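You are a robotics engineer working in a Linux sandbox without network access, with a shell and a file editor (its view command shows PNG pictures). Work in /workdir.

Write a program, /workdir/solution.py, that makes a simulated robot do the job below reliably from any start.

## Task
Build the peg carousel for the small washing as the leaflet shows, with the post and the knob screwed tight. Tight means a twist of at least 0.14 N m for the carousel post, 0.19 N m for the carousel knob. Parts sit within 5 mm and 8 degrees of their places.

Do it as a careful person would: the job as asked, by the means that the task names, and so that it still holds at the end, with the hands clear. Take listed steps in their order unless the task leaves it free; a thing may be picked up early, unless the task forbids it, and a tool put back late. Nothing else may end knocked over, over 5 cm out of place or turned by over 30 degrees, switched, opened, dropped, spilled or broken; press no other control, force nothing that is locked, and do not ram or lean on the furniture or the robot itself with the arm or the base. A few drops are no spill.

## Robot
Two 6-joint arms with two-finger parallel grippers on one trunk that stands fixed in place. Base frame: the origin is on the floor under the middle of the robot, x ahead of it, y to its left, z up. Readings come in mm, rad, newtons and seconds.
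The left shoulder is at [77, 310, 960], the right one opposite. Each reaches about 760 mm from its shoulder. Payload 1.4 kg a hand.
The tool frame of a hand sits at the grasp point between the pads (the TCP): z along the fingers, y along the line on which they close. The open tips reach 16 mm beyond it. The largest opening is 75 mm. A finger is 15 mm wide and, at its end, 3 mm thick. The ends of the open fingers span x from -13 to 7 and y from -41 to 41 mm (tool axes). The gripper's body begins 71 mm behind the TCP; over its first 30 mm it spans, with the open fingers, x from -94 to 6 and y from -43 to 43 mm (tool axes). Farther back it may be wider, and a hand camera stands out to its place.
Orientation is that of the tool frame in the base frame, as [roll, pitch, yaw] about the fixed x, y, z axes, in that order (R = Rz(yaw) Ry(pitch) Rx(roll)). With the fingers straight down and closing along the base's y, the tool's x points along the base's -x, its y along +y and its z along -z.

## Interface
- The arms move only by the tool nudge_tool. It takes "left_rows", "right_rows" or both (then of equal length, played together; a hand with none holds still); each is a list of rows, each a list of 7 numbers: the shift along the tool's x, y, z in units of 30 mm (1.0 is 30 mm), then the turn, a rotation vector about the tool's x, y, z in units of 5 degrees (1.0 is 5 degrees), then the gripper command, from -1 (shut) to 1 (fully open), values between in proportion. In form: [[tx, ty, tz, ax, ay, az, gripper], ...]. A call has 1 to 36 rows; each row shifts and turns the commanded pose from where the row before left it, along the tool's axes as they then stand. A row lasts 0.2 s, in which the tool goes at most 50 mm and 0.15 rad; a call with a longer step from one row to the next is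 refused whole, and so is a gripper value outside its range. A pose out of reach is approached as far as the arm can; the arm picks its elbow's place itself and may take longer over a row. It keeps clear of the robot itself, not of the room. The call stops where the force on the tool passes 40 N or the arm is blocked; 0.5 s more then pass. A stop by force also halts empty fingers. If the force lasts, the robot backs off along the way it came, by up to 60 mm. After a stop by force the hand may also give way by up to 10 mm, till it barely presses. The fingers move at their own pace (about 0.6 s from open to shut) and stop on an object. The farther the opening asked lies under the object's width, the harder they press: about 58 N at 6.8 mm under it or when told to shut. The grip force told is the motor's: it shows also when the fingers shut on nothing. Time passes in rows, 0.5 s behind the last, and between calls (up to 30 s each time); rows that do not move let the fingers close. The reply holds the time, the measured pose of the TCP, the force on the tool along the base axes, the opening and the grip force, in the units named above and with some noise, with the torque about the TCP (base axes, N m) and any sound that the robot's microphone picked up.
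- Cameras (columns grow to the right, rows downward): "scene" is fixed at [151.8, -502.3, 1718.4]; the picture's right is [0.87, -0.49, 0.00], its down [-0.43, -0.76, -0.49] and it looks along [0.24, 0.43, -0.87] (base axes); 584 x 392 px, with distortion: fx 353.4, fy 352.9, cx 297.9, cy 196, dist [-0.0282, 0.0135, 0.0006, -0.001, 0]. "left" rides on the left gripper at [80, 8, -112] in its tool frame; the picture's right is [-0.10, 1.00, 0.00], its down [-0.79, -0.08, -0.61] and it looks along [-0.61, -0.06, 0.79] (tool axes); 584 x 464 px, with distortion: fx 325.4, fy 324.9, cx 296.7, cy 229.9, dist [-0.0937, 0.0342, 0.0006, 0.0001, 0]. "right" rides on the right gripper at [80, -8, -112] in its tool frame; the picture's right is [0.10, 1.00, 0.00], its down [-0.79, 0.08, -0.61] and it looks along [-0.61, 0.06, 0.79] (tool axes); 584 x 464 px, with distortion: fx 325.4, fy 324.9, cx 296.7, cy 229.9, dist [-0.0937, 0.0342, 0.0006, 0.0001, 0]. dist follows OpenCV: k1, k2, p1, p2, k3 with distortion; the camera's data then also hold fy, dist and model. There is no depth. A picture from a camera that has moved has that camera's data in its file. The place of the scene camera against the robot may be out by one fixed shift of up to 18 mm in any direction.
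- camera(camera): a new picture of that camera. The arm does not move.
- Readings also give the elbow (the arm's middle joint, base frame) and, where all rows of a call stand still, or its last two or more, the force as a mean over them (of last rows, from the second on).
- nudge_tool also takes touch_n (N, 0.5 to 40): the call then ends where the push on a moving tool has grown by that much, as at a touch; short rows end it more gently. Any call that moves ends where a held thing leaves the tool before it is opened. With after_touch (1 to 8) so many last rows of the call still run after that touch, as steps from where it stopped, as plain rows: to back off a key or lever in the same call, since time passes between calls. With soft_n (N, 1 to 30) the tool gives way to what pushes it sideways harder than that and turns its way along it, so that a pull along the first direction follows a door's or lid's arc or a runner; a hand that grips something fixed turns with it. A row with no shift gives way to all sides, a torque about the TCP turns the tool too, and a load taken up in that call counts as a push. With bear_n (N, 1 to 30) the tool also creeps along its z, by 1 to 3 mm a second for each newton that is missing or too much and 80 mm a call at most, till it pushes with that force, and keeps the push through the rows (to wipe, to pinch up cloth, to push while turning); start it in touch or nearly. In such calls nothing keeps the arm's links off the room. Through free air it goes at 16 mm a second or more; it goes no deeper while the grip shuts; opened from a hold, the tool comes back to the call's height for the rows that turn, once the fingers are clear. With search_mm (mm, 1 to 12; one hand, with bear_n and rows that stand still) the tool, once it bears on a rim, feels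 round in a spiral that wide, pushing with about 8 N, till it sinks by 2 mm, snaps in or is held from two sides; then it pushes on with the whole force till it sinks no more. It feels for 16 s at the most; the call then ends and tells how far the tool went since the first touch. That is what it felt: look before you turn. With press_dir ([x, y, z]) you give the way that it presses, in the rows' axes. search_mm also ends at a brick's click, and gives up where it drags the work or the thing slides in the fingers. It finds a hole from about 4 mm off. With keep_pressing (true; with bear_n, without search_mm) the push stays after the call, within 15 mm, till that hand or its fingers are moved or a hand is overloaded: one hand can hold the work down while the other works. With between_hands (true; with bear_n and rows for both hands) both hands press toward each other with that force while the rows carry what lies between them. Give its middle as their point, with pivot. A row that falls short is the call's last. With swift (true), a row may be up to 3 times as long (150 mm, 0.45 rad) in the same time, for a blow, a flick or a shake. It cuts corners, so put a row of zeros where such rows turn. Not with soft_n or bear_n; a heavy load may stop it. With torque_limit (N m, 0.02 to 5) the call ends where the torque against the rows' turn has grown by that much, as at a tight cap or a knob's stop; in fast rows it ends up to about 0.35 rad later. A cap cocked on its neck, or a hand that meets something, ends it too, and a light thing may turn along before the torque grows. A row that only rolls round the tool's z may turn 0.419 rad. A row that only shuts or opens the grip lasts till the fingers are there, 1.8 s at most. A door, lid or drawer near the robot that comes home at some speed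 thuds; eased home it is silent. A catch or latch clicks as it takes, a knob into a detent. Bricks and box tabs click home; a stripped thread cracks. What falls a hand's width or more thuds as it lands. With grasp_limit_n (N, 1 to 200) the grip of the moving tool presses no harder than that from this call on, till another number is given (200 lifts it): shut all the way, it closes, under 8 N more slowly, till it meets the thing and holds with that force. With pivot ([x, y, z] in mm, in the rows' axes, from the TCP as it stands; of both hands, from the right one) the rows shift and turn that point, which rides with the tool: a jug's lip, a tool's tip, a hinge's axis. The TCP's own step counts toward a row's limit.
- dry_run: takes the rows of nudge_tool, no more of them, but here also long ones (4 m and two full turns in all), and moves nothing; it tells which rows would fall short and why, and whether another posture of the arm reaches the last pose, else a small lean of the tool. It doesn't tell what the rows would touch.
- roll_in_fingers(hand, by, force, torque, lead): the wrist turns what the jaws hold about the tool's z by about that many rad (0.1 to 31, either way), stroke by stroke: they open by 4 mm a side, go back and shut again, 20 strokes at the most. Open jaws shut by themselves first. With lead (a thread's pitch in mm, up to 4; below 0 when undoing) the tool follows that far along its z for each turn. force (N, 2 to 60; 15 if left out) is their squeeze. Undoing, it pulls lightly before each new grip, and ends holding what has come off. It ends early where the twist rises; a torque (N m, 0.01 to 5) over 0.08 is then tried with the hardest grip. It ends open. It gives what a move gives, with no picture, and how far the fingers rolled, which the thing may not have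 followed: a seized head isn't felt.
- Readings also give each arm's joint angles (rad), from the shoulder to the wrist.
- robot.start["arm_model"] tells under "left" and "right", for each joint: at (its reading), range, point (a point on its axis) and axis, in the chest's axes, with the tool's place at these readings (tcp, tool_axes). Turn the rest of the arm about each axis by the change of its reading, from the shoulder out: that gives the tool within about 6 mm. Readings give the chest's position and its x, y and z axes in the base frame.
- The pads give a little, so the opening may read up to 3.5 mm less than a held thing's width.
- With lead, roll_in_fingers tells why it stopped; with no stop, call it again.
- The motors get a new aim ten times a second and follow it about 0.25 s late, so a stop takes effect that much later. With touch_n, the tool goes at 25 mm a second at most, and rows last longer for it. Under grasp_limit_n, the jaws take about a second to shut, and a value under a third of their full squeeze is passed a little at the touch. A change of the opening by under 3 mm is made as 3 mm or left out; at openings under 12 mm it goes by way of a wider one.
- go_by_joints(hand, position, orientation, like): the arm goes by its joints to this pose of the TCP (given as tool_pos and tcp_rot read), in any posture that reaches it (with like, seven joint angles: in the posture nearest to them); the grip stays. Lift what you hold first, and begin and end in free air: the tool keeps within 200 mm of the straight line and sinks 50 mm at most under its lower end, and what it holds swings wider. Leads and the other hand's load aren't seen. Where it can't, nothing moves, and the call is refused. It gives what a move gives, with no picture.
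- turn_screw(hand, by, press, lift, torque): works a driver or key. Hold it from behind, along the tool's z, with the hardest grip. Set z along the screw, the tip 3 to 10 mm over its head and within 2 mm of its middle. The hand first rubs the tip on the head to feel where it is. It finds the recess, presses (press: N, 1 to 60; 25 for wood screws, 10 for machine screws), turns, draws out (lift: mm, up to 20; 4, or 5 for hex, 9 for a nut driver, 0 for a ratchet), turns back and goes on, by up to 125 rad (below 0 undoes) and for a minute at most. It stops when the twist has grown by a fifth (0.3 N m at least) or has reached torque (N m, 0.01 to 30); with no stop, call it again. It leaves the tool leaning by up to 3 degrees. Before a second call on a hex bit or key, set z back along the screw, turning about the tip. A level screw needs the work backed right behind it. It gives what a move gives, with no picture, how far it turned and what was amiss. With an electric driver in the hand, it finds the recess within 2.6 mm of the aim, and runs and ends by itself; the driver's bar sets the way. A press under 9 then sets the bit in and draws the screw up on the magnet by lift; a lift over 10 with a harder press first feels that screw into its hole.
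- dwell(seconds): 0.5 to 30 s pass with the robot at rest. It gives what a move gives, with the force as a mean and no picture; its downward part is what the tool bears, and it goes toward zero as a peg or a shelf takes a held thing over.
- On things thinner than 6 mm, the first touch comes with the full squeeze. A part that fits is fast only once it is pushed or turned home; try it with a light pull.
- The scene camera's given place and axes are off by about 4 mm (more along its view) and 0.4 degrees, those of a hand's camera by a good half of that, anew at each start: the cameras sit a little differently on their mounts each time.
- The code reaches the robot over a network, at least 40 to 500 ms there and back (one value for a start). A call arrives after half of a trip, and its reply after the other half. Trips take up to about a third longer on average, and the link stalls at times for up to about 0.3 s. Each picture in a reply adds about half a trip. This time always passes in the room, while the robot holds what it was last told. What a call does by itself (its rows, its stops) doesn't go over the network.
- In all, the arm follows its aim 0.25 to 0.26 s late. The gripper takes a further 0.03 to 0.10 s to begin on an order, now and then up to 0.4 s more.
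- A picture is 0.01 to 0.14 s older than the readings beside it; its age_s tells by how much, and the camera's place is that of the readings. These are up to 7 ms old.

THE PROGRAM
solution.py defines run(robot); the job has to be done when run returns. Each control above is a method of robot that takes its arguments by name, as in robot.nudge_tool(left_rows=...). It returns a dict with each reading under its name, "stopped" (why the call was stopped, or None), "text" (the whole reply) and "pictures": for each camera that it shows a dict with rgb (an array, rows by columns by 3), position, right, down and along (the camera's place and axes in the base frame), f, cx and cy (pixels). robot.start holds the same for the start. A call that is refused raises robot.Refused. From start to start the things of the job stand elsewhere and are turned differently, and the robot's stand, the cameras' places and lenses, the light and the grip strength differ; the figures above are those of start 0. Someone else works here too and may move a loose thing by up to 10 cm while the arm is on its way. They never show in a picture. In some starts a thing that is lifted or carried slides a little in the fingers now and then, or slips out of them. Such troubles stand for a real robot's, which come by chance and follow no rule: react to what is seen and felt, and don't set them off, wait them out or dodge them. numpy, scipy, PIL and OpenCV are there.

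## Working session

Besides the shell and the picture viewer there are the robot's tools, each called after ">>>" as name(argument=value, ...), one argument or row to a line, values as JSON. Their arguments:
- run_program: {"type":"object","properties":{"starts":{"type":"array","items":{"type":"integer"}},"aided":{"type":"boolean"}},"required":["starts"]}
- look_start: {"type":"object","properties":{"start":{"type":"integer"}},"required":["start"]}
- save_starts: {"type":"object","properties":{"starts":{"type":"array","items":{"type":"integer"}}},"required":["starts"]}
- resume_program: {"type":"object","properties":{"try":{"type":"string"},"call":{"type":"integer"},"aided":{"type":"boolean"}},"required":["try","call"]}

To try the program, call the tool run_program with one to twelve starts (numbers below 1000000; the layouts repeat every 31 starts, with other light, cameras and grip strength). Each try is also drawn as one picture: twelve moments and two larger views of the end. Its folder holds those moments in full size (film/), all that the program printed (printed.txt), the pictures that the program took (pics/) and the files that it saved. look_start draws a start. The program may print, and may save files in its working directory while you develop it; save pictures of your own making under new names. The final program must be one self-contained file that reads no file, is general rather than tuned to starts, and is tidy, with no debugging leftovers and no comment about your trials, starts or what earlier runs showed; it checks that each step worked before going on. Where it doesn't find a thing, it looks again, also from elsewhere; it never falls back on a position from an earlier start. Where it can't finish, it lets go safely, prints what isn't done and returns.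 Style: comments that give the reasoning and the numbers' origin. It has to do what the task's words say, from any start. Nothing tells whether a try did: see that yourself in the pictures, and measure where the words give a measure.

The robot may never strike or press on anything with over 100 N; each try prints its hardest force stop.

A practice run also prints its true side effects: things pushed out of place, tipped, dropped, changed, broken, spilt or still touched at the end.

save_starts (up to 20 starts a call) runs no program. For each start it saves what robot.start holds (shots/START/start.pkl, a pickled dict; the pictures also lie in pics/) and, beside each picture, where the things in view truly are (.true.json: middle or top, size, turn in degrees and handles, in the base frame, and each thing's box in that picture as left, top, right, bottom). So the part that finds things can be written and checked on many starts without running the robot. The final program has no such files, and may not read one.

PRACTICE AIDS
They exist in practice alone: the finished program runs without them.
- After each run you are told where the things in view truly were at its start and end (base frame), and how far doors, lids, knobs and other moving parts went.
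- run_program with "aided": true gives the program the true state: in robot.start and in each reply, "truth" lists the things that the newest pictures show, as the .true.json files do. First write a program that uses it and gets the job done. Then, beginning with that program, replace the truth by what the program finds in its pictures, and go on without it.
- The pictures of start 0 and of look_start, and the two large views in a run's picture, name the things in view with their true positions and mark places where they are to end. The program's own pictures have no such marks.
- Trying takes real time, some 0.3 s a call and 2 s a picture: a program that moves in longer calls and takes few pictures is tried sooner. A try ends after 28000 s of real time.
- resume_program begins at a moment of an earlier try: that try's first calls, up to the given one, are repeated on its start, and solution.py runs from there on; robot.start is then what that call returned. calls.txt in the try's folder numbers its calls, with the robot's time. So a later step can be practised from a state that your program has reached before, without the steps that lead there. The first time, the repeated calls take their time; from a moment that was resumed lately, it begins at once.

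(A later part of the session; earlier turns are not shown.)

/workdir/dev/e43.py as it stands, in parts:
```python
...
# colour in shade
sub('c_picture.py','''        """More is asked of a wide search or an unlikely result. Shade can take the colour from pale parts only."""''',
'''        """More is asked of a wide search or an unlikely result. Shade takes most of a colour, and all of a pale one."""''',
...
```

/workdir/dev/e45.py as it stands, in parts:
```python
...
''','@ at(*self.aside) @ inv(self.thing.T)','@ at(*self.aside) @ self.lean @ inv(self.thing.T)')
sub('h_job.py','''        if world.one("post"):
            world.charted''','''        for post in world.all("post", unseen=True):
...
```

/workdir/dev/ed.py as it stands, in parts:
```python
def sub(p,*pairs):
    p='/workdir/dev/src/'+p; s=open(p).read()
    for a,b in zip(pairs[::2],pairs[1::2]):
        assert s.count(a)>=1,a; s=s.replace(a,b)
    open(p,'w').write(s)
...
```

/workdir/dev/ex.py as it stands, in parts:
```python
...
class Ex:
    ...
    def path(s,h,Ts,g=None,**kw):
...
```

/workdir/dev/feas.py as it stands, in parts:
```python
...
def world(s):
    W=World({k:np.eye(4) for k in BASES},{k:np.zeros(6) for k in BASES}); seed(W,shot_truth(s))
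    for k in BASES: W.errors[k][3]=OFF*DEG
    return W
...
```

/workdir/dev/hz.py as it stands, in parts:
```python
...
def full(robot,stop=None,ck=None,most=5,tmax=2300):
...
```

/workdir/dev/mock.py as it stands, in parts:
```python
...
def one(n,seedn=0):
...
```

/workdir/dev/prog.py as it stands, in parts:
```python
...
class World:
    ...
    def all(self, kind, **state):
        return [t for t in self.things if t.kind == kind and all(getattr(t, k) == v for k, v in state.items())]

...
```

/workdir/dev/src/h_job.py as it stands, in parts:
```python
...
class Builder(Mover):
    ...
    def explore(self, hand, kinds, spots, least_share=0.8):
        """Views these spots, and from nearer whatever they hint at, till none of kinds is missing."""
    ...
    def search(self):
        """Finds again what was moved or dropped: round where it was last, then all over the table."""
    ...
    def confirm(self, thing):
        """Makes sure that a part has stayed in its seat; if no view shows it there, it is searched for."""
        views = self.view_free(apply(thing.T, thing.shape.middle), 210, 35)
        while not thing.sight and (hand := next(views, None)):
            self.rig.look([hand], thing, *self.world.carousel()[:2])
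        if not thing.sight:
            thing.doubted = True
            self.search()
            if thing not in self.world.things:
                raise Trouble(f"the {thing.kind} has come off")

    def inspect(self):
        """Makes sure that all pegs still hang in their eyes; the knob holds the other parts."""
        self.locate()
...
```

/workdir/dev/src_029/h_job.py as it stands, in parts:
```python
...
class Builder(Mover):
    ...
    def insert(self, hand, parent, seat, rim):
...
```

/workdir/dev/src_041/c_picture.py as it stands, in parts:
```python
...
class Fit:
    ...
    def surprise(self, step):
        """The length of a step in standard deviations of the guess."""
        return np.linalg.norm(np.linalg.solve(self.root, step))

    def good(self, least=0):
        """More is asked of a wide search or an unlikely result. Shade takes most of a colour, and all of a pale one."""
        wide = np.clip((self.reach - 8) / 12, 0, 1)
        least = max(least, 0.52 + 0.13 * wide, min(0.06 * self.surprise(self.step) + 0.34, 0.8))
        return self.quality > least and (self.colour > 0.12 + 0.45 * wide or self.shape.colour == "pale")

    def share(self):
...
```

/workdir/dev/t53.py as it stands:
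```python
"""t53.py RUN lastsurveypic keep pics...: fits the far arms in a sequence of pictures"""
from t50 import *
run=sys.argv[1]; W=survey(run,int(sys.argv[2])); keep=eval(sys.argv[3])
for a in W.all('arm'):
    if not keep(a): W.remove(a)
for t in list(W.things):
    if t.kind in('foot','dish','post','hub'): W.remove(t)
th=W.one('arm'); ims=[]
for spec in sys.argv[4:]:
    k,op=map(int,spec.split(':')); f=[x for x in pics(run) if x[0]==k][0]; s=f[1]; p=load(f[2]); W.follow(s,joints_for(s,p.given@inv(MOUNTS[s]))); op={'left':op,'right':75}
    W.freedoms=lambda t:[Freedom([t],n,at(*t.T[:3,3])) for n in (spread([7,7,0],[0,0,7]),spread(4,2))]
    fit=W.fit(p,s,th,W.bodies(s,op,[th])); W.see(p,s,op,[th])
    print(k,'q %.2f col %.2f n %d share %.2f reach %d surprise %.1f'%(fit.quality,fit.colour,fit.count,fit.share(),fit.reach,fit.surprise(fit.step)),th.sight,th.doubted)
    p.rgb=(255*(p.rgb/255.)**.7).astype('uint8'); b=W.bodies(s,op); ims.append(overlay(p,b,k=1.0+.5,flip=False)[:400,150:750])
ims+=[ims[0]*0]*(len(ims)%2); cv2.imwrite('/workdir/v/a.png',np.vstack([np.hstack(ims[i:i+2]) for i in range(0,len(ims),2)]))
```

```bash
cd /workdir/dev; export OMP_NUM_THREADS=1; python3 - <<'E'
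from ed import *
sub('c_picture.py','''        """More is asked of a wide search or an unlikely result. Shade takes most of a colour, and all of a pale one."""
        wide = np.clip((self.reach - 8) / 12, 0, 1)
        least = max(least, 0.52 + 0.13 * wide, min(0.06 * self.surprise(self.step) + 0.34, 0.8))
        return self.quality > least and (self.colour > 0.12 + 0.45 * wide or self.shape.colour == "pale")
''','''        """More is asked of a wide search or an unlikely result. Shade or glare takes most of a colour, and all of a pale one."""
        wide = np.clip((self.reach - 8) / 12, 0, 1)
        least = max(least, 0.52 + 0.13 * wide, min(0.06 * self.surprise(self.step) + 0.34, 0.8))
        doubt = wide * np.clip((0.82 - self.quality) / 0.1, 0, 1)  # chance doesn't match four fifths of the edges
        return self.quality > least and (self.colour > 0.12 + 0.45 * doubt or self.shape.colour == "pale")
''')
sub('h_job.py','''            self.search()
            targets = self.targets(kind)
''','''            self.search()
            for hand in self.hands.values():
                if not self.world.all(kind, fitted=False):
                    self.explore(hand, [kind], self.SPOTS[hand.side], 0.5)
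            targets = self.targets(kind)
''')
E
python3 build.py; python3 t53.py 041_start430 80 "lambda a:a.T[0,3]>550" 529:26 587:26 595:26; (python3 mock.py 3 > /tmp/m3.txt 2>&1 & python3 mock.py 21 > /tmp/m21.txt 2>&1; wait); tail -5 /tmp/m3.txt /tmp/m21.txt
```

```text
529 q 0.85 col 1.00 n 233 share 0.98 reach 17 surprise 2.0 True False
587 q 0.83 col 0.28 n 110 share 0.56 reach 16 surprise 1.6 True False
595 q 0.78 col 0.26 n 113 share 0.57 reach 7 surprise 2.5 True False
tail: option used in invalid context -- 5
```

```bash
cd /workdir/dev; for f in /tmp/m3.txt /tmp/m21.txt; do tail -n 4 $f; done; cat final.py; python3 final.py; wc /workdir/solution.py; awk '{ if (length($0)>m) m=length($0) } END {print m}' /workdir/solution.py; python3 -m pyflakes /workdir/solution.py 2>&1 | head
```

```text
3 1749s robot 106s cpu 266 pics [] {}
21 1686s robot 76s cpu 261 pics [] {}
"""prog.py without the notes -> /workdir/solution.py (or the path given)"""
import ast, sys, re
src=open('/workdir/dev/prog.py').read(); lines=src.split('\n'); drop=set()
for n in ast.walk(ast.parse(src)):
    if isinstance(n,ast.Expr) and isinstance(n.value,ast.Call) and getattr(n.value.func,'id','')=='note' or isinstance(n,ast.FunctionDef) and n.name=='note':
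        drop|=set(range(n.lineno-1,n.end_lineno))
out='\n'.join(l for i,l in enumerate(lines) if i not in drop).rstrip()+'\n'
assert 'note(' not in out; compile(out,'s','exec')
open(sys.argv[1] if len(sys.argv)>1 else '/workdir/solution.py','w').write(out); print(len(out.split('\n')),'lines; longest',max(map(len,out.split('\n'))))
2724 lines; longest 147
  2723  19142 148143 /workdir/solution.py
147
python3.13: No module named pyflakes
```

```bash
cd /workdir/dev; cp /workdir/solution.py final_042.py; rm -rf src_042; cp -r src src_042; cat > /workdir/solution.py <<'E'
import sys; sys.path.insert(0,'/workdir/dev')
from hz import *
def run(robot): full(robot,most=7,tmax=2900)
E
cat hz.py | head -90
```

```text
"""dev harness: call counting, checkpoints, logs"""
import os, traceback
from dl import *
class Counted:
    def __init__(s,robot,n=0): s.rb=robot; s.start=robot.start; s.Refused=robot.Refused; s.n=n; s.truth=robot.start.get('truth'); s.pics=0; s.t=robot.start.get('time_s',0)
    def __getattr__(s,name):
        f=getattr(s.rb,name)
        def g(**k):
            s.n+=1
            try: r=f(**k)
            except s.Refused as e: tape(name,k,str(e)); raise
            tape(name,k,r)
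            if r.get('truth'): s.truth=r['truth']
            if name=='camera': s.pics+=1
            s.t=r.get('time_s',s.t)
            extra=[l for l in r.get('text','').split('\n') if l and not l.startswith(('left_','right_','time_s','chest','truth','left joints','right joints'))]
            if name!='camera' and (extra or r.get('stopped')): log('TEXT',extra,'| stopped' if r.get('stopped') else '')
            return r
        return g
TAPE=[None]
def tape(name,k,r):
    if TAPE[0] is False: return
    if TAPE[0] is None:
        TAPE[0]=open('tape.pkl','wb'); pickle.dump(RB[0].start,TAPE[0]); open('prog_used.py','w').write(open(prog.__file__).read())
    if isinstance(r,dict):
        r=dict(r); r['pictures']={c:dict(p,rgb=cv2.imencode('.png',p['rgb'])[1]) for c,p in (r.get('pictures') or {}).items()} if name=='camera' else {}
    pickle.dump((name,k,r),TAPE[0]); TAPE[0].flush()
LOG=[None]; RB=[None]; LOOKS=[]
def log(*a):
    if LOG[0] is None: LOG[0]=open('log.txt','w')
    print('[%d %.0fs]'%(RB[0].n,RB[0].t) if RB[0] else '',*a,file=LOG[0],flush=True)
def say(*a): log(*a); print(*a)
_fit=World.fit; _see=World.see; FITS=[]
def fit(s,picture,side,thing,others,*a,**k):
    f=_fit(s,picture,side,thing,others,*a,**k)
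    if f.count>=12: FITS.append('%s%s %.2f%s/%.1f'%((thing.kind[:5] if thing else 'fing'),'*' if thing and thing.holder else '',f.quality,'' if f.colour>.6 else '(c%.1f)'%f.colour,np.linalg.norm(f.step[:3])))
    return f
def see(s,picture,side,openings,*a,**k):
    FITS.clear(); r=_see(s,picture,side,openings,*a,**k)
    if RB[0]:
        log('look',len(LOOKS),side,' '.join(FITS)); back=inv(s.tool(side)@s.mount(side))
        LOOKS.append(dict(pic=RB[0].pics,side=side,open=dict(openings),tools={h:back@s.tool(h) for h in BASES},things=[(t.kind,back@s.place(t)) for t in s.things],lens=(picture.focal,picture.centre,picture.dist)))
        TAPE[0] is False or (cv2.imwrite('look%03d.png'%(len(LOOKS)-1),picture.rgb[...,::-1]),pickle.dump(LOOKS[-1],open('looks.pkl','ab')))
    return r
World.fit=fit; World.see=see
def checkpoint(obj,name):
    rig=getattr(obj,'rig',obj); rb=rig.robot; rig.robot=None
    pickle.dump((obj,rb.n),open('ck_%s.pkl'%name,'wb')); rig.robot=rb; log('CHECKPOINT',name,rb.n)
def begin(robot,ck=None):
    if ck:
        obj,n=pickle.load(open(ck,'rb')); RB[0]=Counted(robot,n); rig=getattr(obj,'rig',obj); rig.robot=RB[0]
        for t in rig.world.things: t.shape=SHAPES[t.kind]
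        for h in rig.hands.values(): h.__dict__.setdefault('sure',False)
        return obj
    RB[0]=Counted(robot); return RB[0]
def compare(world,kinds=None):
    out=[]
    for k,T,t in truth_poses(RB[0].truth or []):
        if kinds and k not in kinds or not world.all(k): continue
        c=lambda th:apply(world.place(th),(th.shape.low+th.shape.high)/2)
        th=min(world.all(k),key=lambda th:np.linalg.norm(c(th)-t['centre']))
        out.append('%s %s tilt %s yaw %s d%s'%(k,np.array(t['centre']),t['tilt'],t['yaw'],(c(th)-t['centre']).round(1)))
    return '; '.join(out)
_arr=Hand.arrive
def arrive(s,T,*a,**k):
    q=s.joints(T); r=_arr(s,T,*a,**k)
    log('arrive',s.side,(q/DEG).round(0),s.way,((q-s.world.joints[s.side])/DEG).round(2),'miss',(s.tool()[:3,3]-T[:3,3]).round(1)); return r
Hand.arrive=arrive
def st(h): return '%s p%s op %.1f F%s M%s'%(h.side,h.tool()[:3,3].round(1),h.reading('opening'),h.reading('contact_force'),h.reading('ft_torque'))
def deg(s): return (s*[1,1,1,1/DEG,1/DEG,1/DEG]).round(2)

TROUBLES=[]
def _note(*a):
    if a[0]=='TROUBLE': TROUBLES.append(a)
    log(*[np.round(x,2) if isinstance(x,(np.ndarray,float)) else x for x in a])
prog.note=_note
def listing(W):
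    TP=truth_poses(RB[0].truth or []); out=[]
    for th in W.things:
        c=apply(W.place(th),(th.shape.low+th.shape.high)/2); m=[(np.linalg.norm(c-t['centre']),t) for k,T,t in TP if k==th.kind]
        n=th.kind+('?' if th.doubted else '')+('' if tilt_of(th.T)<3 else '(%.0f)'%tilt_of(th.T))
        if m: d,tt=min(m,key=lambda x:x[0]); out.append('%s:%.0f%s'%(n,d,'' if abs(tt['tilt']-tilt_of(th.T))<5 else '!T'))
        else: out.append(n)
    return ' '.join(out)
def full(robot,stop=None,ck=None,most=5,tmax=2300):
    M=begin(robot,ck) if ck else Builder(begin(robot)); W=M.world; t0=time.time()
    sv=Builder.survey; ns=Builder.next_step
    def survey(s):
        if ck: return
        sv(s); log('SURVEY',listing(W))
```

>>> run_program(
  starts=[300,326,456,469],
  aided=true,
)

```text
start 300: the program ran to its end; ended at 1988 s after 1156 calls; force stops 0; side effects: none; picture: runs/042_start300/film.png
truly, at the start (base frame, mm): carousel foot middle [450.0, 335.0, 771.0], turned 19.0 degrees; drip dish middle [539.0, 35.0, 772.0], turned -91.0 degrees; carousel hub middle [340.0, -71.0, 785.0], turned -91.0 degrees; carousel arm middle [307.0, 594.0, 778.0], turned -89.0 degrees; hanging peg middle [318.0, 93.0, 793.0], turned -91.0 degrees; carousel arm middle [351.0, 595.0, 778.0], turned -89.0 degrees; hanging peg middle [317.0, 31.0, 793.0], turned -91.0 degrees; carousel arm middle [395.0, 596.0, 778.0], turned -89.0 degrees; hanging peg middle [380.0, 92.0, 793.0], turned -91.0 degrees; carousel arm middle [439.0, 597.0, 778.0], turned -89.0 degrees; hanging peg middle [379.0, 30.0, 793.0], turned -91.0 degrees; carousel arm middle [483.0, 598.0, 778.0], turned -89.0 degrees; hanging peg middle [442.0, 91.0, 793.0], turned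 -91.0 degrees; carousel arm middle [527.0, 599.0, 778.0], turned -89.0 degrees; hanging peg middle [441.0, 29.0, 793.0], turned -91.0 degrees; clamp disc middle [455.0, -72.0, 768.0], turned -91.0 degrees
truly, at the end (base frame, mm): carousel foot middle [385.0, 333.0, 771.0], turned 10.0 degrees; drip dish middle [386.0, 332.0, 786.0], turned -64.0 degrees; carousel hub middle [385.0, 332.0, 953.0], turned 163.0 degrees; carousel arm middle [448.0, 392.0, 949.0], turned 43.0 degrees; hanging peg middle [487.0, 428.0, 947.0], turned 42.0 degrees; carousel arm middle [467.0, 307.0, 949.0], turned -17.0 degrees; hanging peg middle [251.0, 372.0, 947.0], turned -17.0 degrees; carousel arm middle [366.0, 417.0, 949.0], turned 102.0 degrees; hanging peg middle [355.0, 468.0, 947.0], turned -78.0 degrees; carousel arm middle [404.0, 248.0, 949.0], turned -77.0 degrees; hanging peg middle [415.0, 197.0, 947.0], turned -78.0 degrees; carousel arm middle [321.0, 273.0, 949.0], turned -137.0 degrees; hanging peg middle [283.0, 237.0, 947.0], turned -137.0 degrees; carousel arm middle [302.0, 357.0, 949.0], turned 163.0 degrees; hanging peg middle [518.0, 290.0, 947.0], turned -17.0 degrees; clamp disc middle [385.0, 332.0, 974.0], turned -49.0 degrees
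The post is tight at 0.20 N m.
The knob is tight at 0.30 N m.
The carousel is built.
3758s real, 1988s robot, fitted 17

start 326: the program ran to its end; ended at 1892 s after 1290 calls; force stops 0; side effects: none; picture: runs/042_start326/film.png
truly, at the start (base frame, mm): carousel foot middle [561.0, 277.0, 771.0], turned -60.0 degrees; drip dish middle [582.0, -11.0, 772.0], turned -87.0 degrees; carousel hub middle [390.0, -128.0, 785.0], turned -87.0 degrees; carousel arm middle [352.0, 591.0, 778.0], turned -94.0 degrees; hanging peg middle [357.0, 33.0, 793.0], turned -87.0 degrees; carousel arm middle [396.0, 588.0, 778.0], turned -94.0 degrees; hanging peg middle [360.0, -28.0, 793.0], turned -87.0 degrees; carousel arm middle [440.0, 585.0, 778.0], turned -94.0 degrees; hanging peg middle [419.0, 36.0, 793.0], turned -87.0 degrees; carousel arm middle [484.0, 582.0, 778.0], turned -94.0 degrees; hanging peg middle [422.0, -26.0, 793.0], turned -87.0 degrees; carousel arm middle [528.0, 579.0, 778.0], turned -94.0 degrees; hanging peg middle [481.0, 39.0, 793.0], turned -87.0 degrees; carousel arm middle [571.0, 576.0, 778.0], turned -94.0 degrees; hanging peg middle [460.0, -19.0, 793.0], turned -165.0 degrees; clamp disc middle [505.0, -123.0, 768.0], turned -87.0 degrees
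truly, at the end (base frame, mm): carousel foot middle [358.0, 278.0, 771.0], turned -92.0 degrees; drip dish middle [358.0, 278.0, 786.0], turned -103.0 degrees; carousel hub middle [358.0, 277.0, 953.0], turned 156.0 degrees; carousel arm middle [437.0, 242.0, 949.0], turned -24.0 degrees; hanging peg middle [471.0, 359.0, 947.0], turned 37.0 degrees; carousel arm middle [428.0, 328.0, 949.0], turned 36.0 degrees; hanging peg middle [375.0, 140.0, 947.0], turned -83.0 degrees; carousel arm middle [348.0, 364.0, 949.0], turned 97.0 degrees; hanging peg middle [231.0, 335.0, 947.0], turned -25.0 degrees; carousel arm middle [368.0, 192.0, 949.0], turned -83.0 degrees; hanging peg middle [486.0, 221.0, 947.0], turned -25.0 degrees; carousel arm middle [288.0, 227.0, 949.0], turned -145.0 degrees; hanging peg middle [245.0, 197.0, 947.0], turned -144.0 degrees; carousel arm middle [279.0, 313.0, 949.0], turned 156.0 degrees; hanging peg middle [341.0, 416.0, 947.0], turned -83.0 degrees; clamp disc middle [358.0, 277.0, 974.0], turned -124.0 degrees
fitting the dish: the hand met something
The post is tight at 0.37 N m.
fitting the arm: the arm doesn't go in
The knob is tight at 0.27 N m.
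The carousel is built.
3623s real, 1892s robot, fitted 17

start 456: the program ran to its end; ended at 1821 s after 1163 calls; force stops 0; side effects: none; picture: runs/042_start456/film.png
truly, at the start (base frame, mm): carousel foot middle [400.0, 225.0, 771.0], turned -92.0 degrees; drip dish middle [483.0, -80.0, 772.0], turned -91.0 degrees; carousel hub middle [284.0, -183.0, 785.0], turned -91.0 degrees; carousel arm middle [257.0, 460.0, 778.0], turned -88.0 degrees; hanging peg middle [262.0, -20.0, 793.0], turned -91.0 degrees; carousel arm middle [300.0, 462.0, 778.0], turned -88.0 degrees; hanging peg middle [261.0, -82.0, 793.0], turned -91.0 degrees; carousel arm middle [344.0, 463.0, 778.0], turned -88.0 degrees; hanging peg middle [324.0, -21.0, 793.0], turned -91.0 degrees; carousel arm middle [388.0, 464.0, 778.0], turned -88.0 degrees; hanging peg middle [323.0, -83.0, 793.0], turned -91.0 degrees; carousel arm middle [432.0, 465.0, 778.0], turned -88.0 degrees; hanging peg middle [386.0, -23.0, 793.0], turned -91.0 degrees; carousel arm middle [476.0, 466.0, 778.0], turned -88.0 degrees; hanging peg middle [385.0, -85.0, 793.0], turned -91.0 degrees; clamp disc middle [399.0, -186.0, 768.0], turned -91.0 degrees
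truly, at the end (base frame, mm): carousel foot middle [339.0, 227.0, 771.0], turned -91.0 degrees; drip dish middle [339.0, 226.0, 786.0], turned -92.0 degrees; carousel hub middle [339.0, 227.0, 953.0], turned -58.0 degrees; carousel arm middle [253.0, 224.0, 949.0], turned -179.0 degrees; hanging peg middle [412.0, 109.0, 947.0], turned -58.0 degrees; carousel arm middle [293.0, 300.0, 949.0], turned 122.0 degrees; hanging peg middle [405.0, 349.0, 947.0], turned 61.0 degrees; carousel arm middle [298.0, 151.0, 949.0], turned -119.0 degrees; hanging peg middle [272.0, 105.0, 947.0], turned -118.0 degrees; carousel arm middle [381.0, 303.0, 949.0], turned 62.0 degrees; hanging peg middle [479.0, 231.0, 947.0], turned 2.0 degrees; carousel arm middle [426.0, 229.0, 949.0], turned 2.0 degrees; hanging peg middle [265.0, 344.0, 947.0], turned -57.0 degrees; carousel arm middle [385.0, 153.0, 949.0], turned -58.0 degrees; hanging peg middle [201.0, 223.0, 947.0], turned 2.0 degrees; clamp disc middle [340.0, 226.0, 974.0], turned -34.0 degrees
The post is tight at 0.29 N m.
fitting the hub: no hub is to be found where a hand can take it
fitting the hub: no hub is to be found where a hand can take it
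The knob is tight at 0.28 N m.
The carousel is built.
3183s real, 1821s robot, fitted 17

start 469: the program ran to its end; ended at 1684 s after 1111 calls; force stops 0; side effects: none; picture: runs/042_start469/film.png
truly, at the start (base frame, mm): carousel foot middle [465.0, 99.0, 771.0], turned 148.0 degrees; drip dish middle [521.0, -172.0, 772.0], turned -92.0 degrees; carousel hub middle [320.0, -273.0, 785.0], turned -92.0 degrees; carousel arm middle [311.0, 393.0, 778.0], turned -90.0 degrees; hanging peg middle [301.0, -109.0, 793.0], turned -92.0 degrees; carousel arm middle [355.0, 393.0, 778.0], turned -90.0 degrees; hanging peg middle [299.0, -171.0, 793.0], turned -92.0 degrees; carousel arm middle [399.0, 393.0, 778.0], turned -90.0 degrees; hanging peg middle [363.0, -111.0, 793.0], turned -92.0 degrees; carousel arm middle [443.0, 393.0, 778.0], turned -90.0 degrees; hanging peg middle [361.0, -173.0, 793.0], turned -92.0 degrees; carousel arm middle [487.0, 393.0, 778.0], turned -90.0 degrees; hanging peg middle [425.0, -113.0, 793.0], turned -92.0 degrees; carousel arm middle [531.0, 394.0, 778.0], turned -90.0 degrees; hanging peg middle [423.0, -175.0, 793.0], turned -92.0 degrees; clamp disc middle [435.0, -277.0, 768.0], turned -92.0 degrees
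truly, at the end (base frame, mm): carousel foot middle [341.0, 143.0, 771.0], turned 174.0 degrees; drip dish middle [341.0, 144.0, 786.0], turned -66.0 degrees; carousel hub middle [340.0, 144.0, 953.0], turned -85.0 degrees; carousel arm middle [332.0, 230.0, 950.0], turned 96.0 degrees; hanging peg middle [353.0, 6.0, 949.0], turned -85.0 degrees; carousel arm middle [261.0, 180.0, 950.0], turned 155.0 degrees; hanging peg middle [467.0, 85.0, 949.0], turned -25.0 degrees; carousel arm middle [411.0, 194.0, 950.0], turned 35.0 degrees; hanging peg middle [225.0, 65.0, 949.0], turned -145.0 degrees; carousel arm middle [269.0, 94.0, 950.0], turned -145.0 degrees; hanging peg middle [213.0, 203.0, 949.0], turned -26.0 degrees; carousel arm middle [348.0, 58.0, 950.0], turned -84.0 degrees; hanging peg middle [327.0, 282.0, 949.0], turned -84.0 degrees; carousel arm middle [418.0, 107.0, 950.0], turned -25.0 degrees; hanging peg middle [454.0, 225.0, 949.0], turned 36.0 degrees; clamp disc middle [340.0, 145.0, 974.0], turned -84.0 degrees
The post is tight at 0.30 N m.
The knob is tight at 0.23 N m.
The carousel is built.
3235s real, 1684s robot, fitted 17
```

```bash
cd /workdir; cp dev/final_041.py solution.py; grep -n "TROUBLE\|=====\|relay\|plan" runs/042_start456/log.txt | sed -n 1,40p | cut -c1-170; echo; grep -n -B14 -A3 "TROUBLE" runs/042_start326/log.txt | cut -c1-200 | head -70
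```

```text
363:[70 234s] ===== placing the foot
365:[70 234s] plan 5.57 ('left', 'foot', 'grasp', 0, 'spin', 0) 2
371:[85 263s] ===== fitting the dish
372:[85 263s] plan 14.63 ('left', 'dish', 'grasp', 0, 'spin', 0) 3
398:[131 310s] ===== fitting the post
399:[131 310s] plan 55.85 ('right', 'post', 'grasp', 50, 'spin', 0) 2
438:[191 406s] ===== tightening the post
486:[262 555s] ===== fitting the hub
596:[297 644s] TROUBLE no hub is to be found where a hand can take it
598:[299 650s] ===== fitting the hub
703:[334 737s] TROUBLE no hub is to be found where a hand can take it
705:[336 743s] ===== fitting the hub
757:[357 797s] plan 36.13 ('left', 'hub', 'grasp', 20, 'spin', 0) 2
792:[412 852s] ===== fitting the arm
793:[412 852s] plan 26.79 ('left', 'arm', 'grasp', 7.0, 'spin', 0) 2
819:[455 900s] ===== fitting the arm
820:[455 900s] plan 30.01 ('left', 'arm', 'grasp', -3.0, 'spin', 0) 2
846:[497 944s] ===== fitting the arm
847:[497 944s] plan 42.35 ('left', 'arm', 'grasp', -3.0, 'spin', 0) 2
876:[544 1000s] ===== fitting the arm
877:[544 1000s] plan 53.93 ('left', 'arm', 'grasp', 7.0, 'spin', 0) 2
903:[587 1046s] ===== fitting the arm
904:[587 1046s] plan 66.57 ('left', 'arm', 'grasp', 12.0, 'spin', 0) 2
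936:[638 1104s] ===== fitting the arm
937:[638 1104s] plan 74.79 ('left', 'arm', 'grasp', 12.0, 'spin', 0) 2
963:[680 1151s] ===== fitting the disc
964:[680 1151s] plan 40.57 ('left', 'disc', 'grasp', 30, 'spin', 0) 7
990:[724 1205s] ===== fitting the knob
991:[724 1205s] plan 37.31 ('left', 'knob', 'grasp', 30, 'spin', 0) 33
1017:[768 1263s] ===== tightening the knob
1094:[877 1467s] ===== fitting the peg
1095:[877 1467s] plan 32.1 ('left', 'peg', 'grasp', 20, 'spin', 0) 5
1122:[920 1514s] ===== fitting the peg
1123:[920 1514s] plan 32.8 ('left', 'peg', 'grasp', 20, 'spin', 0) 7
1150:[963 1568s] ===== fitting the peg
1151:[963 1568s] plan 34.15 ('left', 'peg', 'grasp', 20, 'spin', 0) 2
1178:[1005 1615s] ===== fitting the peg
1179:[1005 1615s] plan 42.55 ('left', 'peg', 'grasp', 30, 'spin', 0) 3
1209:[1052 1674s] ===== fitting the peg
1210:[1052 1674s] plan 44.1 ('left', 'peg', 'grasp', 20, 'spin', 0) 2

310-[59 232s] look 29 left foot 0.85/4.3
311-[62 235s] arrive left [-3. 55. 60. 51.  0. -0.] [ 1.  1. -1.  1. -1.  1.] [-0.02  0.08  0.01 -0.27 -0.11 -0.25] miss [-1.   0.4  0.6]
312-[63 235s] look 30 left foot 0.83/0.9
313-[72 247s] look 31 left foot 0.87/2.2 dish 0.77/0.3 peg 0.44/1.7 peg t 0.26/0.9 peg 0.46/1.7 arm 0.82/2.0 arm t 0.69/0.2
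314-[72 247s] CHECKPOINT 00 72
315-[72 247s] ===== fitting the dish
316-[72 247s] plan 15.72 ('left', 'dish', 'grasp', 0, 'spin', 0) 2
317-[75 252s] look 32 left dish 0.87/2.9 disc 0.37/2.5 peg t 0.53/3.3 peg 0.22/1.3 peg 0.15/1.9 post 0.55/4.7
318-[78 255s] arrive left [-20.  56.  67.  35. -17.  49.] [-1.  1. -1.  1.  1.  1.] [ 0.03  0.09  0.01 -0.15 -0.14 -0.21] miss [-0.3  0.1  0.4]
319-[79 255s] look 33 left dish 0.86/0.6 disc 0.33/2.3 peg t 0.52/3.2 peg 0.27/1.9 peg 0.25/2.0
320-[83 259s] look 34 left dish* 0.86/3.0 disc 0.85/5.5 peg t 0.70/0.7 peg 0.78/0.8 peg 0.81/0.6 post 0.84/0.1
321-[83 259s] in hand [-0.04  1.25 -0.06 -0.27  0.66  2.05]
322-[83 259s] target 5.34 0 0.0 0
323-[84 263s] TEXT ['stopped in row 6 (left hand): the held thing left the tool; the commanded pose is now the measured one'] | stopped
324:[84 263s] TROUBLE the hand met something
325-[85 263s] look 35 left dish* 0.08(c0.4)/0.0 peg t 0.80/1.0 peg 0.80/0.1 peg 0.79/0.1 post 0.82/0.1
326-[86 265s] ===== fitting the dish
327-[91 276s] look 36 left fing 0.97/0.0 dish 0.83/6.5 hub 0.87/3.5 disc 0.78/0.2 peg t 0.79/0.4 peg 0.87/0.2 peg 0.87/0.0 peg 0.86/0.1 peg 0.84/0.1 peg 0.85/0.1
--
716-[712 1079s] hover [ 1.44  1.43 25.07] aside [1.31 1.42]
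717-[724 1090s] look 202 right fing 0.85/0.0 hub 0.73/0.3 arm 0.84/0.4 arm 0.80/0.7 arm 0.84/0.4 arm* 0.66/0.9 arm 0.63/0.2 arm 0.80/0.1 post 0.58/0.2
718-[724 1090s] probe [-1.27  0.42 21.49] [-4.4, 0.7, 7.3]
719-[728 1094s] arrive left [  5. -32. 132.  39. -17. -19.] [-1. -1.  1. -1.  1.  1.] [-1.14 -1.14  2.25 -2.23  1.6   1.09] miss [0.1 0.9 6.2]
720-[730 1094s] look 203 right fing 0.86/0.0 hub 0.75/0.5 arm 0.86/0.2 arm 0.87/0.9 arm* 0.67/0.6 arm 0.87/0.6 arm 0.65/0.3 arm 0.82/0.4 post 0.59/0.0
721-[730 1094s] look 204 left dish 0.93/0.8 hub 0.82/0.4 arm* 0.60(c0.1)/1.7 arm 0.88/0.2 arm 0.77/0.6 arm 0.86/0.4 arm 0.88/0.2 post 0.86/0.1
722-[730 1094s] hover [ 2.25 -0.55 24.23] aside [1.38 0.13]
723-[733 1099s] arrive left [  5. -32. 132.  39. -16. -19.] [-1. -1.  1. -1.  1.  1.] [-1.34 -1.31  2.3  -2.25  2.    1.42] miss [0.5 1.2 6. ]
724-[735 1099s] look 205 right fing 0.85/0.0 hub 0.74/0.2 arm 0.87/0.1 arm 0.85/0.2 arm* 0.62/0.3 arm 0.87/0.1 arm 0.65/0.1 arm 0.82/0.1 post 0.60/0.1
725-[735 1099s] look 206 left dish 0.93/0.2 hub 0.83/0.1 arm* 0.63(c0.1)/1.6 arm 0.87/0.1 arm 0.76/0.1 arm 0.86/0.1 arm 0.87/0.1 post 0.84/0.0
726-[735 1099s] hover [ 1.4  -0.11 24.78] aside [1.38 0.13]
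727-[747 1110s] look 207 right fing 0.85/0.0 hub 0.75/0.2 arm 0.85/0.4 arm 0.83/0.4 arm 0.85/0.2 arm* 0.65/0.4 arm 0.64/0.1 arm 0.81/0.1 post 0.56/0.1
728-[747 1110s] probe [-0.64 -0.91 20.91] [-3.5, 2.1, 7.0]
729-[749 1115s] view [ 0.67  0.66 -0.34]
730:[749 1115s] TROUBLE the arm doesn't go in
731-[750 1115s] look 208 left dish 0.94/0.3 hub 0.77/0.1 arm* 0.70(c0.1)/1.9 arm 0.89/0.9 arm 0.84/1.0 arm 0.88/0.1 arm 0.87/0.2 post 0.88/0.1
732-[752 1121s] look 209 right fing 0.86/0.0 dish 0.66/2.5 hub 0.65/1.0 foot 0.82/0.3 arm 0.70/0.5 arm 0.80/0.3 post 0.66/0.3 arm 0.64/0.3 arm* 0.69/0.3 arm 0.74/0.1 arm 0.86/0.2 peg 0.91/0.4 peg 0.91
733-[752 1121s] ===== fitting the arm
```

```bash
cd /workdir; ls runs/041_start326 | head; head -c 600 runs/041_start326/calls.txt; echo; cat runs/041_start326/printed.txt; cat runs/041_start300/printed.txt; wc -l runs/041_start326/calls.txt runs/041_start300/calls.txt; sed -n 90,140p dev/hz.py; cat dev/t50.py
```

```text
calls.txt
film
film.png
pics
printed.txt
solution.py
1 1.0 s go_by_joints
2 7.1 s nudge_tool
3 7.2 s camera
4 11.7 s go_by_joints
5 16.2 s nudge_tool
6 19.2 s nudge_tool
7 19.3 s camera
8 33.6 s nudge_tool
9 33.7 s camera
10 49.2 s nudge_tool
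11 49.2 s camera
12 64.4 s nudge_tool
13 64.5 s camera
14 76.5 s nudge_tool
15 76.6 s camera
16 91.2 s nudge_tool
17 91.3 s camera
18 96.5 s nudge_tool
19 96.6 s camera
20 110.5 s nudge_tool
21 110.6 s camera
22 117.6 s nudge_tool
23 117.7 s camera
24 131.3 s nudge_tool
25 131.3 s camera
26 137.8 s nudge_tool
27 137.9 s camera
28 145.7 s nudge_tool
29 145.7 s camera
30 156.4 s nudge_tool
31 156.5 s camera
3
The post is tight at 0.42 N m.
fitting the arm: the arm isn't where it was
fitting the arm: no arm is to be found where a hand can take it
fitting the arm: no arm is to be found where a hand can take it
fitting the arm: no arm is to be found where a hand can take it
fitting the arm: no arm is to be found where a hand can take it
fitting the arm: no arm is to be found where a hand can take it
fitting the arm: no arm is to be found where a hand can take it
fitting the arm: no arm is to be found where a hand can take it
fitting the arm: no arm is to be found where a hand can take it
Not done: fitting the arm and all after it.
The post is tight at 0.21 N m.
fitting the hub: the hand met something
fitting the arm: the arm isn't where it was
fitting the arm: no arm is to be found where a hand can take it
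fitting the arm: no arm is to be found where a hand can take it
fitting the arm: no arm is to be found where a hand can take it
fitting the arm: no arm is to be found where a hand can take it
fitting the arm: no arm is to be found where a hand can take it
fitting the arm: no arm is to be found where a hand can take it
fitting the arm: no arm is to be found where a hand can take it
fitting the arm: no arm is to be found where a hand can take it
Not done: fitting the arm and all after it.
  648 runs/041_start326/calls.txt
  583 runs/041_start300/calls.txt
 1231 total
        sv(s); log('SURVEY',listing(W))
        if stop=='survey': raise Trouble('stop')
    last=[None]
    def next_step(s):
        if len(TROUBLES)>most or RB[0].t>tmax: raise Trouble('cap')
        r=ns(s); key=(r and r[0],sum(t.fitted for t in W.things))
        if key!=last[0] and not any(h.held for h in s.hands.values()):
            last[0]=key; checkpoint(s,'%02d%s'%(key[1],'t' if r and 'tight' in r[0] else '' if 'foot' in s.done else 'f'))
            if stop and r and stop in r[0]: raise Trouble('stop')
        return r
    Builder.survey=survey; Builder.next_step=next_step
    try: M.build()
    except Exception:
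        log(traceback.format_exc()); say('EXC',traceback.format_exc().split('\n')[-2][-150:])
    Builder.next_step=ns
    log(listing(W)); checkpoint(M,'end')
    try: M.finish()
    except Exception: log(traceback.format_exc()); say('EXC finish')
    say('%.0fs real, %.0fs robot, fitted %d'%(time.time()-t0,RB[0].t,sum(t.fitted for t in W.things)))

def layout_of(robot):
    import glob
    here=[t['centre'] for t in robot.start['truth'] if t['name']=='drip dish']
    best=[]
    for s in range(31):
        for f in glob.glob('/workdir/shots/%d/pics/*.true.json'%s):
            j=json.load(open(f)); j=j if isinstance(j,list) else j.get('things',j)
            best+=[(np.linalg.norm(np.subtract(t['centre'],h)),s) for t in j if t['name']=='drip dish' for h in here]
    return min(best)[1] if best and min(best)[0]<1.5 else None
def dropping(robot,table):
    """test of the recovery: lets the nth part of a kind fall after that share of its way"""
    lay=layout_of(robot); todo=list(table.get(lay,())); print('layout',lay,todo); carry=Insertion.carry_in
    def carry_in(s):
        key=(s.thing.kind,len(s.world.all(s.thing.kind,fitted=True))+1)
        for d in [d for d in todo if d[:2]==key][:1]:
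            todo.remove(d); h=s.hand; a,b=h.tool(),s.over(s.drop)
            for extra in (0,30,60):
                try:
                    P=between(a,b,5,1); T=raised(P[int(d[2]*(len(P)-1))],extra)
                    if d[2]: s.mover.go(h,T)
                    break
                except NoWay: pass
            log('FORCED DROP',d,h.tool()[:3,3].round()); h.set_opening(40); h.set_opening(0)
        return carry(s)
    Insertion.carry_in=carry_in
"""t50.py RUN lastsurveypic first last: replays a tidy run's survey pictures, then searches later pictures with all arms unknown"""
from dl import *; import glob,os
def load(f):
    d=json.load(open(f[:-4]+'.json')); d['rgb']=cv2.imread(f)[...,::-1].copy(); return Picture(d)
def pics(run): return sorted([(int(os.path.basename(f).split('_')[0]),os.path.basename(f)[:-4].split('_')[1],f) for f in glob.glob('/workdir/runs/%s/pics/*t.png'%run)])
OP={'left':75,'right':75}
def survey(run,n):
    c='/tmp/w50_%s.pkl'%run
    if os.path.exists(c):
        W=pickle.load(open(c,'rb'))
        for t in W.things: t.shape=SHAPES[t.kind]
        return W
    P=pics(run); W=World({s:joints_for(s,load(f).given@inv(MOUNTS[s])) for k,s,f in P[:2]}); home=dict(W.joints)
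    for k,s,f in P[2:]:
        if k>n: break
        p=load(f); W.follow(s,joints_for(s,p.given@inv(MOUNTS[s]))); o='left' if s=='right' else 'right'; W.follow(o,home[o])
        W.see(p,s,OP,most=30); Finder(W,p,s,OP,0.8).find_all(); print(k,s,len(W.things),flush=True)
        if len(W.things)>=19: break
    W.follow('right',home['right']); pickle.dump(W,open(c,'wb')); return W
if __name__=='__main__':
    run=sys.argv[1]; W0=survey(run,int(sys.argv[2])); print([(t.kind,t.T[:2,3].round().tolist()) for t in W0.things if t.kind in('arm','arm tray')])
    prog.note=lambda *a: print('   ',*a)
    for k,s,f in pics(run):
        if int(sys.argv[3])<=k<=int(sys.argv[4]) and s=='left':
            W=copy.deepcopy(W0)
            for t in W.things: t.shape=SHAPES[t.kind]
            for a in sorted(W.all('arm'),key=lambda a:a.T[0,3])[:int(sys.argv[5])]: W.remove(a)
            p=load(f); W.follow(s,joints_for(s,p.given@inv(MOUNTS[s]))); W.see(p,s,OP,most=30); n=len(W.things); F=Finder(W,p,s,OP,0.7); print(k); F.find('arm')
            print('   ->',[(t.T[:3,3].round(),round(yaw_of(t.T)),round(tilt_of(t.T))) for t in W.things[n:]],np.round(F.hints))
```

```bash
cd /workdir; grep -n "SURVEY" runs/042_start456/log.txt | cut -c1-400; sed -n 1,362p runs/042_start456/log.txt | grep "find hub\|missing" | cut -c1-150 | head -60; echo ----; sed -n 486,760p runs/042_start456/log.txt | grep "find hub\|TROUB\|look" | cut -c1-130 | tail -n 75
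```

```text
361:[70 234s] SURVEY disc:14 peg:13 peg:13 peg:13 peg:13 peg:14 peg tray post peg:13 foot:13 dish:14 leaflet arm:12 arm:12 arm:12 arm:12 knob arm tray arm:12 arm:12
[5 12s] find hub [109  37] 0.23/1.0/0
[5 12s] find hub [87 51] 0.23/1.0/0
[5 12s] find hub [170  36] 0.26/1.0/0
[5 12s] find hub [95 31] 0.25/1.0/0
[5 12s] find hub [111  28] 0.20/1.0/0
[5 12s] find hub [185  14] 0.24/0.8/0
[5 12s] find hub [136  36] 0.16/1.0/0
[5 12s] missing ['dish', 'arm', 'knob', 'peg', 'hub', 'foot', 'post', 'arm tray', 'peg tray'] [[ 464.  -97.  763.]
[7 25s] find hub [114  27] 0.23/1.0/0
[7 25s] find hub [104  41] 0.22/1.0/0
[7 25s] find hub [87 21] 0.22/0.8/0
[7 25s] find hub [163  95] 0.29/1.0/0
[7 25s] find hub [93 34] 0.23/1.0/0
[7 25s] find hub [156  93] 0.23/1.0/0
[7 25s] find hub [178  40] 0.22/1.0/0
[7 25s] missing ['dish', 'arm', 'knob', 'peg', 'hub', 'foot', 'post', 'arm tray', 'peg tray'] [[474. -93. 763.]
[9 38s] find hub [47 50] 0.17/1.0/0
[9 38s] find hub [60 32] 0.21/1.0/0
[9 38s] find hub [155  32] 0.25/1.0/0
[9 38s] find hub [28 22] 0.19/0.9/0
[9 38s] find hub [165  88] 0.17/1.0/0
[9 38s] find hub [118  54] 0.27/1.0/0
[9 38s] missing ['dish', 'arm', 'knob', 'peg', 'hub', 'foot', 'arm tray'] [[469. -93. 763.]
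[11 50s] find hub [45 32] 0.19/1.0/0
[11 50s] find hub [119  40] 0.23/1.0/0
[11 50s] find hub [36 57] 0.21/1.0/0
[11 50s] find hub [145  92] 0.18/1.0/0
[11 50s] missing ['dish', 'arm', 'knob', 'hub', 'foot', 'arm tray'] [[ 474.  -92.  763.]
[13 60s] find hub [56 51] 0.23/1.0/0
[13 60s] missing ['dish', 'arm', 'knob', 'hub', 'arm tray'] [[339. 475. 789.]
[15 67s] find hub [158  81] 0.25/1.0/0
[15 67s] find hub [191  88] 0.22/1.0/0
[15 67s] missing ['arm', 'knob', 'hub', 'arm tray'] []
[17 73s] find hub [117  15] 0.61/0.7/0
[17 73s] find hub [63 40] 0.23/1.0/0
[17 73s] find hub [143  25] 0.19/0.9/0
[17 73s] find hub [119  36] 0.23/1.0/0
[17 73s] find hub [64 32] 0.22/1.0/0
[17 73s] find hub [48 32] 0.17/1.0/0
[17 73s] find hub [148  54] 0.25/1.0/0
[17 73s] missing ['arm', 'knob', 'hub', 'arm tray'] [[ 280. -194.  784.]]
[19 79s] find hub [192  83] 0.22/1.0/0
[19 79s] find hub [95 18] 0.21/0.9/0
[19 79s] find hub [124  62] 0.11/1.0/0
[19 79s] find hub [128  22] 0.14/0.9/0
[19 79s] missing ['arm', 'knob', 'hub', 'arm tray'] []
[21 84s] find hub [133  59] 0.25/1.0/0
[21 84s] find hub [178   8] 0.77/0.5/0
[21 84s] find hub [181  32] 0.21/1.0/0
[21 84s] find hub [122  63] 0.21/1.0/0
[21 84s] find hub [194  23] 0.18/0.9/0
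[21 84s] find hub [152  15] 0.26/0.8/0
[21 84s] missing ['arm', 'knob', 'hub', 'arm tray'] [[ 281. -195.  784.]]
[23 91s] find hub [88 60] 0.26/1.0/0
[23 91s] find hub [59 43] 0.20/1.0/0
[23 91s] find hub [201  62] 0.18/1.0/0
[23 91s] find hub [98 64] 0.32/1.0/0
[23 91s] missing ['arm', 'knob', 'hub', 'arm tray'] [[337. 450. 789.]
[25 103s] find hub [16 24] 0.22/0.8/0
[25 103s] find hub [40 37] 0.22/1.0/0
----
[324 711s] find hub [49 82] 0.15/1.0/0
[324 711s] find hub [53 96] 0.16/1.0/0
[324 711s] find hub [21 62] 0.17/1.0/0
[324 711s] find hub [25 88] 0.17/1.0/0
[324 711s] find hub [204  51] 0.19/1.0/0
[324 711s] find hub [256 149] 0.27/0.8/0
[326 717s] look 108 right fing 0.81/0.0 disc 0.89/1.8 peg t 0.72/0.5 peg 0.81/0.0 peg 0.80/0.0
[326 717s] find hub [76 41] 0.14/1.0/0
[326 717s] find hub [132 133] 0.24/1.0/0
[326 717s] find hub [128 128] 0.20/1.0/0
[326 717s] find hub [52 54] 0.11/1.0/0
[326 717s] find hub [120 137] 0.23/1.0/0
[328 721s] look 109 right fing 0.78/0.0 disc 0.78/2.0 foot 0.84(c0.5)/0.7 dish 0.81/0.2 peg t 0.68/0.5 peg 0.75/0.1 peg 0.72/0.1 p
[328 721s] find hub [121  74] 0.18/1.0/0
[328 721s] find hub [137  67] 0.18/1.0/0
[328 721s] find hub [124  64] 0.18/1.0/0
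[328 721s] find hub [132  64] 0.18/1.0/0
[330 727s] look 110 right fing 0.88/0.0 dish 0.84/1.2 foot 0.94/0.0 post 0.57/0.2 arm 0.65/0.4 arm t 0.45/0.5 arm 0.67/0.4 arm 0.7
[330 727s] find hub [57 90] 0.29/1.0/0
[330 727s] find hub [83 94] 0.37/1.0/0
[330 727s] find hub [138  91] 0.25/1.0/0
[330 727s] find hub [45 59] 0.17/1.0/0
[332 732s] look 111 right fing 0.83/0.0 dish 0.72/2.2 foot 0.82(c0.5)/0.2 peg t 0.77/0.5 peg 0.74/0.2 peg 0.74/0.0 peg 0.79/0.0 po
[332 732s] find hub [ 59 117] 0.25/1.0/0
[332 732s] find hub [25 82] 0.21/1.0/0
[334 737s] look 112 right fing 0.90/0.0 disc 0.76/2.9 peg t 0.74/0.2
[334 737s] find hub [158  73] 0.20/1.0/0
[334 737s] find hub [157  64] 0.19/1.0/0
[334 737s] find hub [267 146] 0.22/1.0/0
[334 737s] find hub [170  45] 0.13/1.0/0
[334 737s] TROUBLE no hub is to be found where a hand can take it
[336 743s] look 113 left fing 0.94/0.1 dish 0.91/2.3 foot 0.86(c0.0)/0.3 post 0.79/0.6 arm 0.95/0.6 arm 0.97/0.1 arm t 0.86/0.4 ar
[338 747s] look 114 left fing 0.91/0.1 arm 0.96/4.5 arm 0.96/0.2 arm 0.95/0.1 arm 0.94/0.1 arm t 0.78/0.1 knob 0.90/0.1
[338 747s] find hub [ 29 115] 0.30/1.0/0
[338 747s] find hub [ 71 116] 0.26/0.9/0
[340 751s] look 115 left fing 0.93/0.0 arm 0.93/2.0 knob 0.85/0.1 arm t 0.64/0.1
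[340 751s] find hub [127 125] 0.36/0.9/0
[340 751s] find hub [ 44 107] 0.32/1.0/0
[340 751s] find hub [123  90] 0.23/1.0/0
[340 751s] find hub [ 26 128] 0.41/1.0/0
[340 751s] find hub [26 90] 0.24/1.0/0
[342 755s] look 116 left fing 0.94/0.1 arm 0.94/3.1 arm 0.96/0.3 arm 0.96/0.2 arm 0.95/0.2 arm 0.97/0.1 arm t 0.82/0.1 arm 0.74/0.
[342 755s] find hub [ 47 136] 0.24/1.0/0
[342 755s] find hub [ 57 128] 0.28/0.9/0
[344 760s] look 117 left fing 0.78/0.0 arm 0.96/1.8 arm 0.85/0.1 knob 0.88/0.2
[344 760s] find hub [ 25 123] 0.37/1.0/0
[344 760s] find hub [36 79] 0.23/1.0/0
[344 760s] find hub [ 34 113] 0.34/1.0/0
[344 760s] find hub [21 76] 0.20/0.9/0
[346 764s] look 118 left fing 0.86/0.0 dish 0.96/2.3 foot 0.88(c0.0)/0.1 arm 0.84/0.9 arm 0.94/0.1 arm 0.93/0.1 post 0.68/0.1 arm 
[346 764s] find hub [ 21 157] 0.30/1.0/0
[348 768s] look 119 left fing 0.88/0.0 foot 0.83/1.3 arm 0.96/0.8 arm t 0.55/0.1
[348 768s] find hub [154 141] 0.35/1.0/0
[348 768s] find hub [162 144] 0.40/1.0/0
[348 768s] find hub [126 142] 0.30/1.0/0
[348 768s] find hub [ 34 151] 0.35/0.9/0
[348 768s] find hub [127 128] 0.20/0.9/0
[350 775s] look 120 left fing 0.82/0.0 knob 0.84/2.1 arm 0.95/0.2
[350 775s] find hub [117  84] 0.40/1.0/0
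[350 775s] find hub [44 96] 0.39/1.0/0
[350 775s] find hub [133  96] 0.29/1.0/0
[350 775s] find hub [96 83] 0.28/1.0/0
[350 775s] find hub [169  96] 0.28/1.0/0
[352 779s] look 121 left fing 0.79/0.0
[352 779s] find hub [20 94] 0.40/1.0/0
[352 779s] find hub [32 95] 0.36/1.0/0
[354 786s] look 122 left fing 0.85/0.0 dish 0.87/1.3 foot 0.88(c0.0)/0.3 arm t 0.83/0.7 post 0.82/0.3 arm 0.96/0.5 arm 0.97/0.3 ar
[354 786s] find hub [ 53 106] 0.29/1.0/0
[354 786s] find hub [ 33 147] 0.81/1.0/0
[354 786s] find hub [ 22 128] 0.42/1.0/0
[354 786s] find hub [ 70 123] 0.29/0.7/0
[357 797s] look 123 left fing 0.93/0.0 disc 0.77/10.0 peg t 0.84/1.2
[357 797s] find hub [147  49] 0.85/1.0/0
[360 803s] look 124 left hub 0.86/6.2 disc 0.79/0.4 peg t 0.83/0.1 peg 0.89/0.2
[364 806s] look 125 left hub 0.85/2.3 disc 0.81/0.2 peg 0.93/0.3 peg t 0.87/0.2
```

```bash
cd /workdir; grep -n "look [0-9]* right" runs/042_start456/log.txt | cut -c1-60 | awk '{print $1,$2,$4}' | tr '\n' ';' | cut -c1-900; python3 - <<'E'
import cv2,numpy as np
ks=[0,1,2,3,4,6,7,8,9,10,11,12]+list(range(105,113))
ims=[]
for k in ks:
    im=cv2.imread('/workdir/runs/042_start456/look%03d.png'%k); im=cv2.resize(im,None,fx=.6,fy=.6); cv2.putText(im,str(k),(5,20),0,.7,(0,0,255),2); ims.append(im)
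cv2.imwrite('/workdir/v/a.png',np.vstack([np.hstack(ims[i:i+5]) for i in range(0,20,5)]))
E
```

```text
1:[5 12s] 0;48:[7 25s] 1;84:[9 38s] 2;110:[9 38s] 3;111:[9 38s] 4;116:[11 50s] 5;136:[13 60s] 6;147:[15 67s] 7;153:[17 73s] 8;162:[19 79s] 9;168:[21 84s] 10;176:[23 91s] 11;195:[25 103s] 12;202:[27 109s] 13;307:[56 198s] 28;313:[58 202s] 29;321:[60 206s] 30;328:[62 212s] 31;337:[64 218s] 32;344:[66 224s] 33;350:[68 228s] 34;354:[70 234s] 35;380:[101 290s] 42;383:[106 293s] 44;387:[111 296s] 46;390:[125 307s] 48;392:[127 308s] 49;394:[131 310s] 50;400:[134 318s] 52;402:[138 321s] 53;404:[142 325s] 54;410:[147 340s] 56;414:[152 344s] 58;421:[159 357s] 61;428:[166 372s] 64;435:[191 406s] 67;546:[283 610s] 87;551:[285 614s] 88;559:[287 619s] 89;566:[289 625s] 90;572:[291 629s] 91;576:[293 635s] 92;584:[295 639s] 93;588:[297 644s] 94;653:[320 702s] 105;658:[322 706s] 106;665:[324 711s] 107;674:[326 717s] 108;681:[328 721s] 109;687:[330 727s] 110;693:[332 732s] 111;697:[334 737s] 112;765:[372 
```

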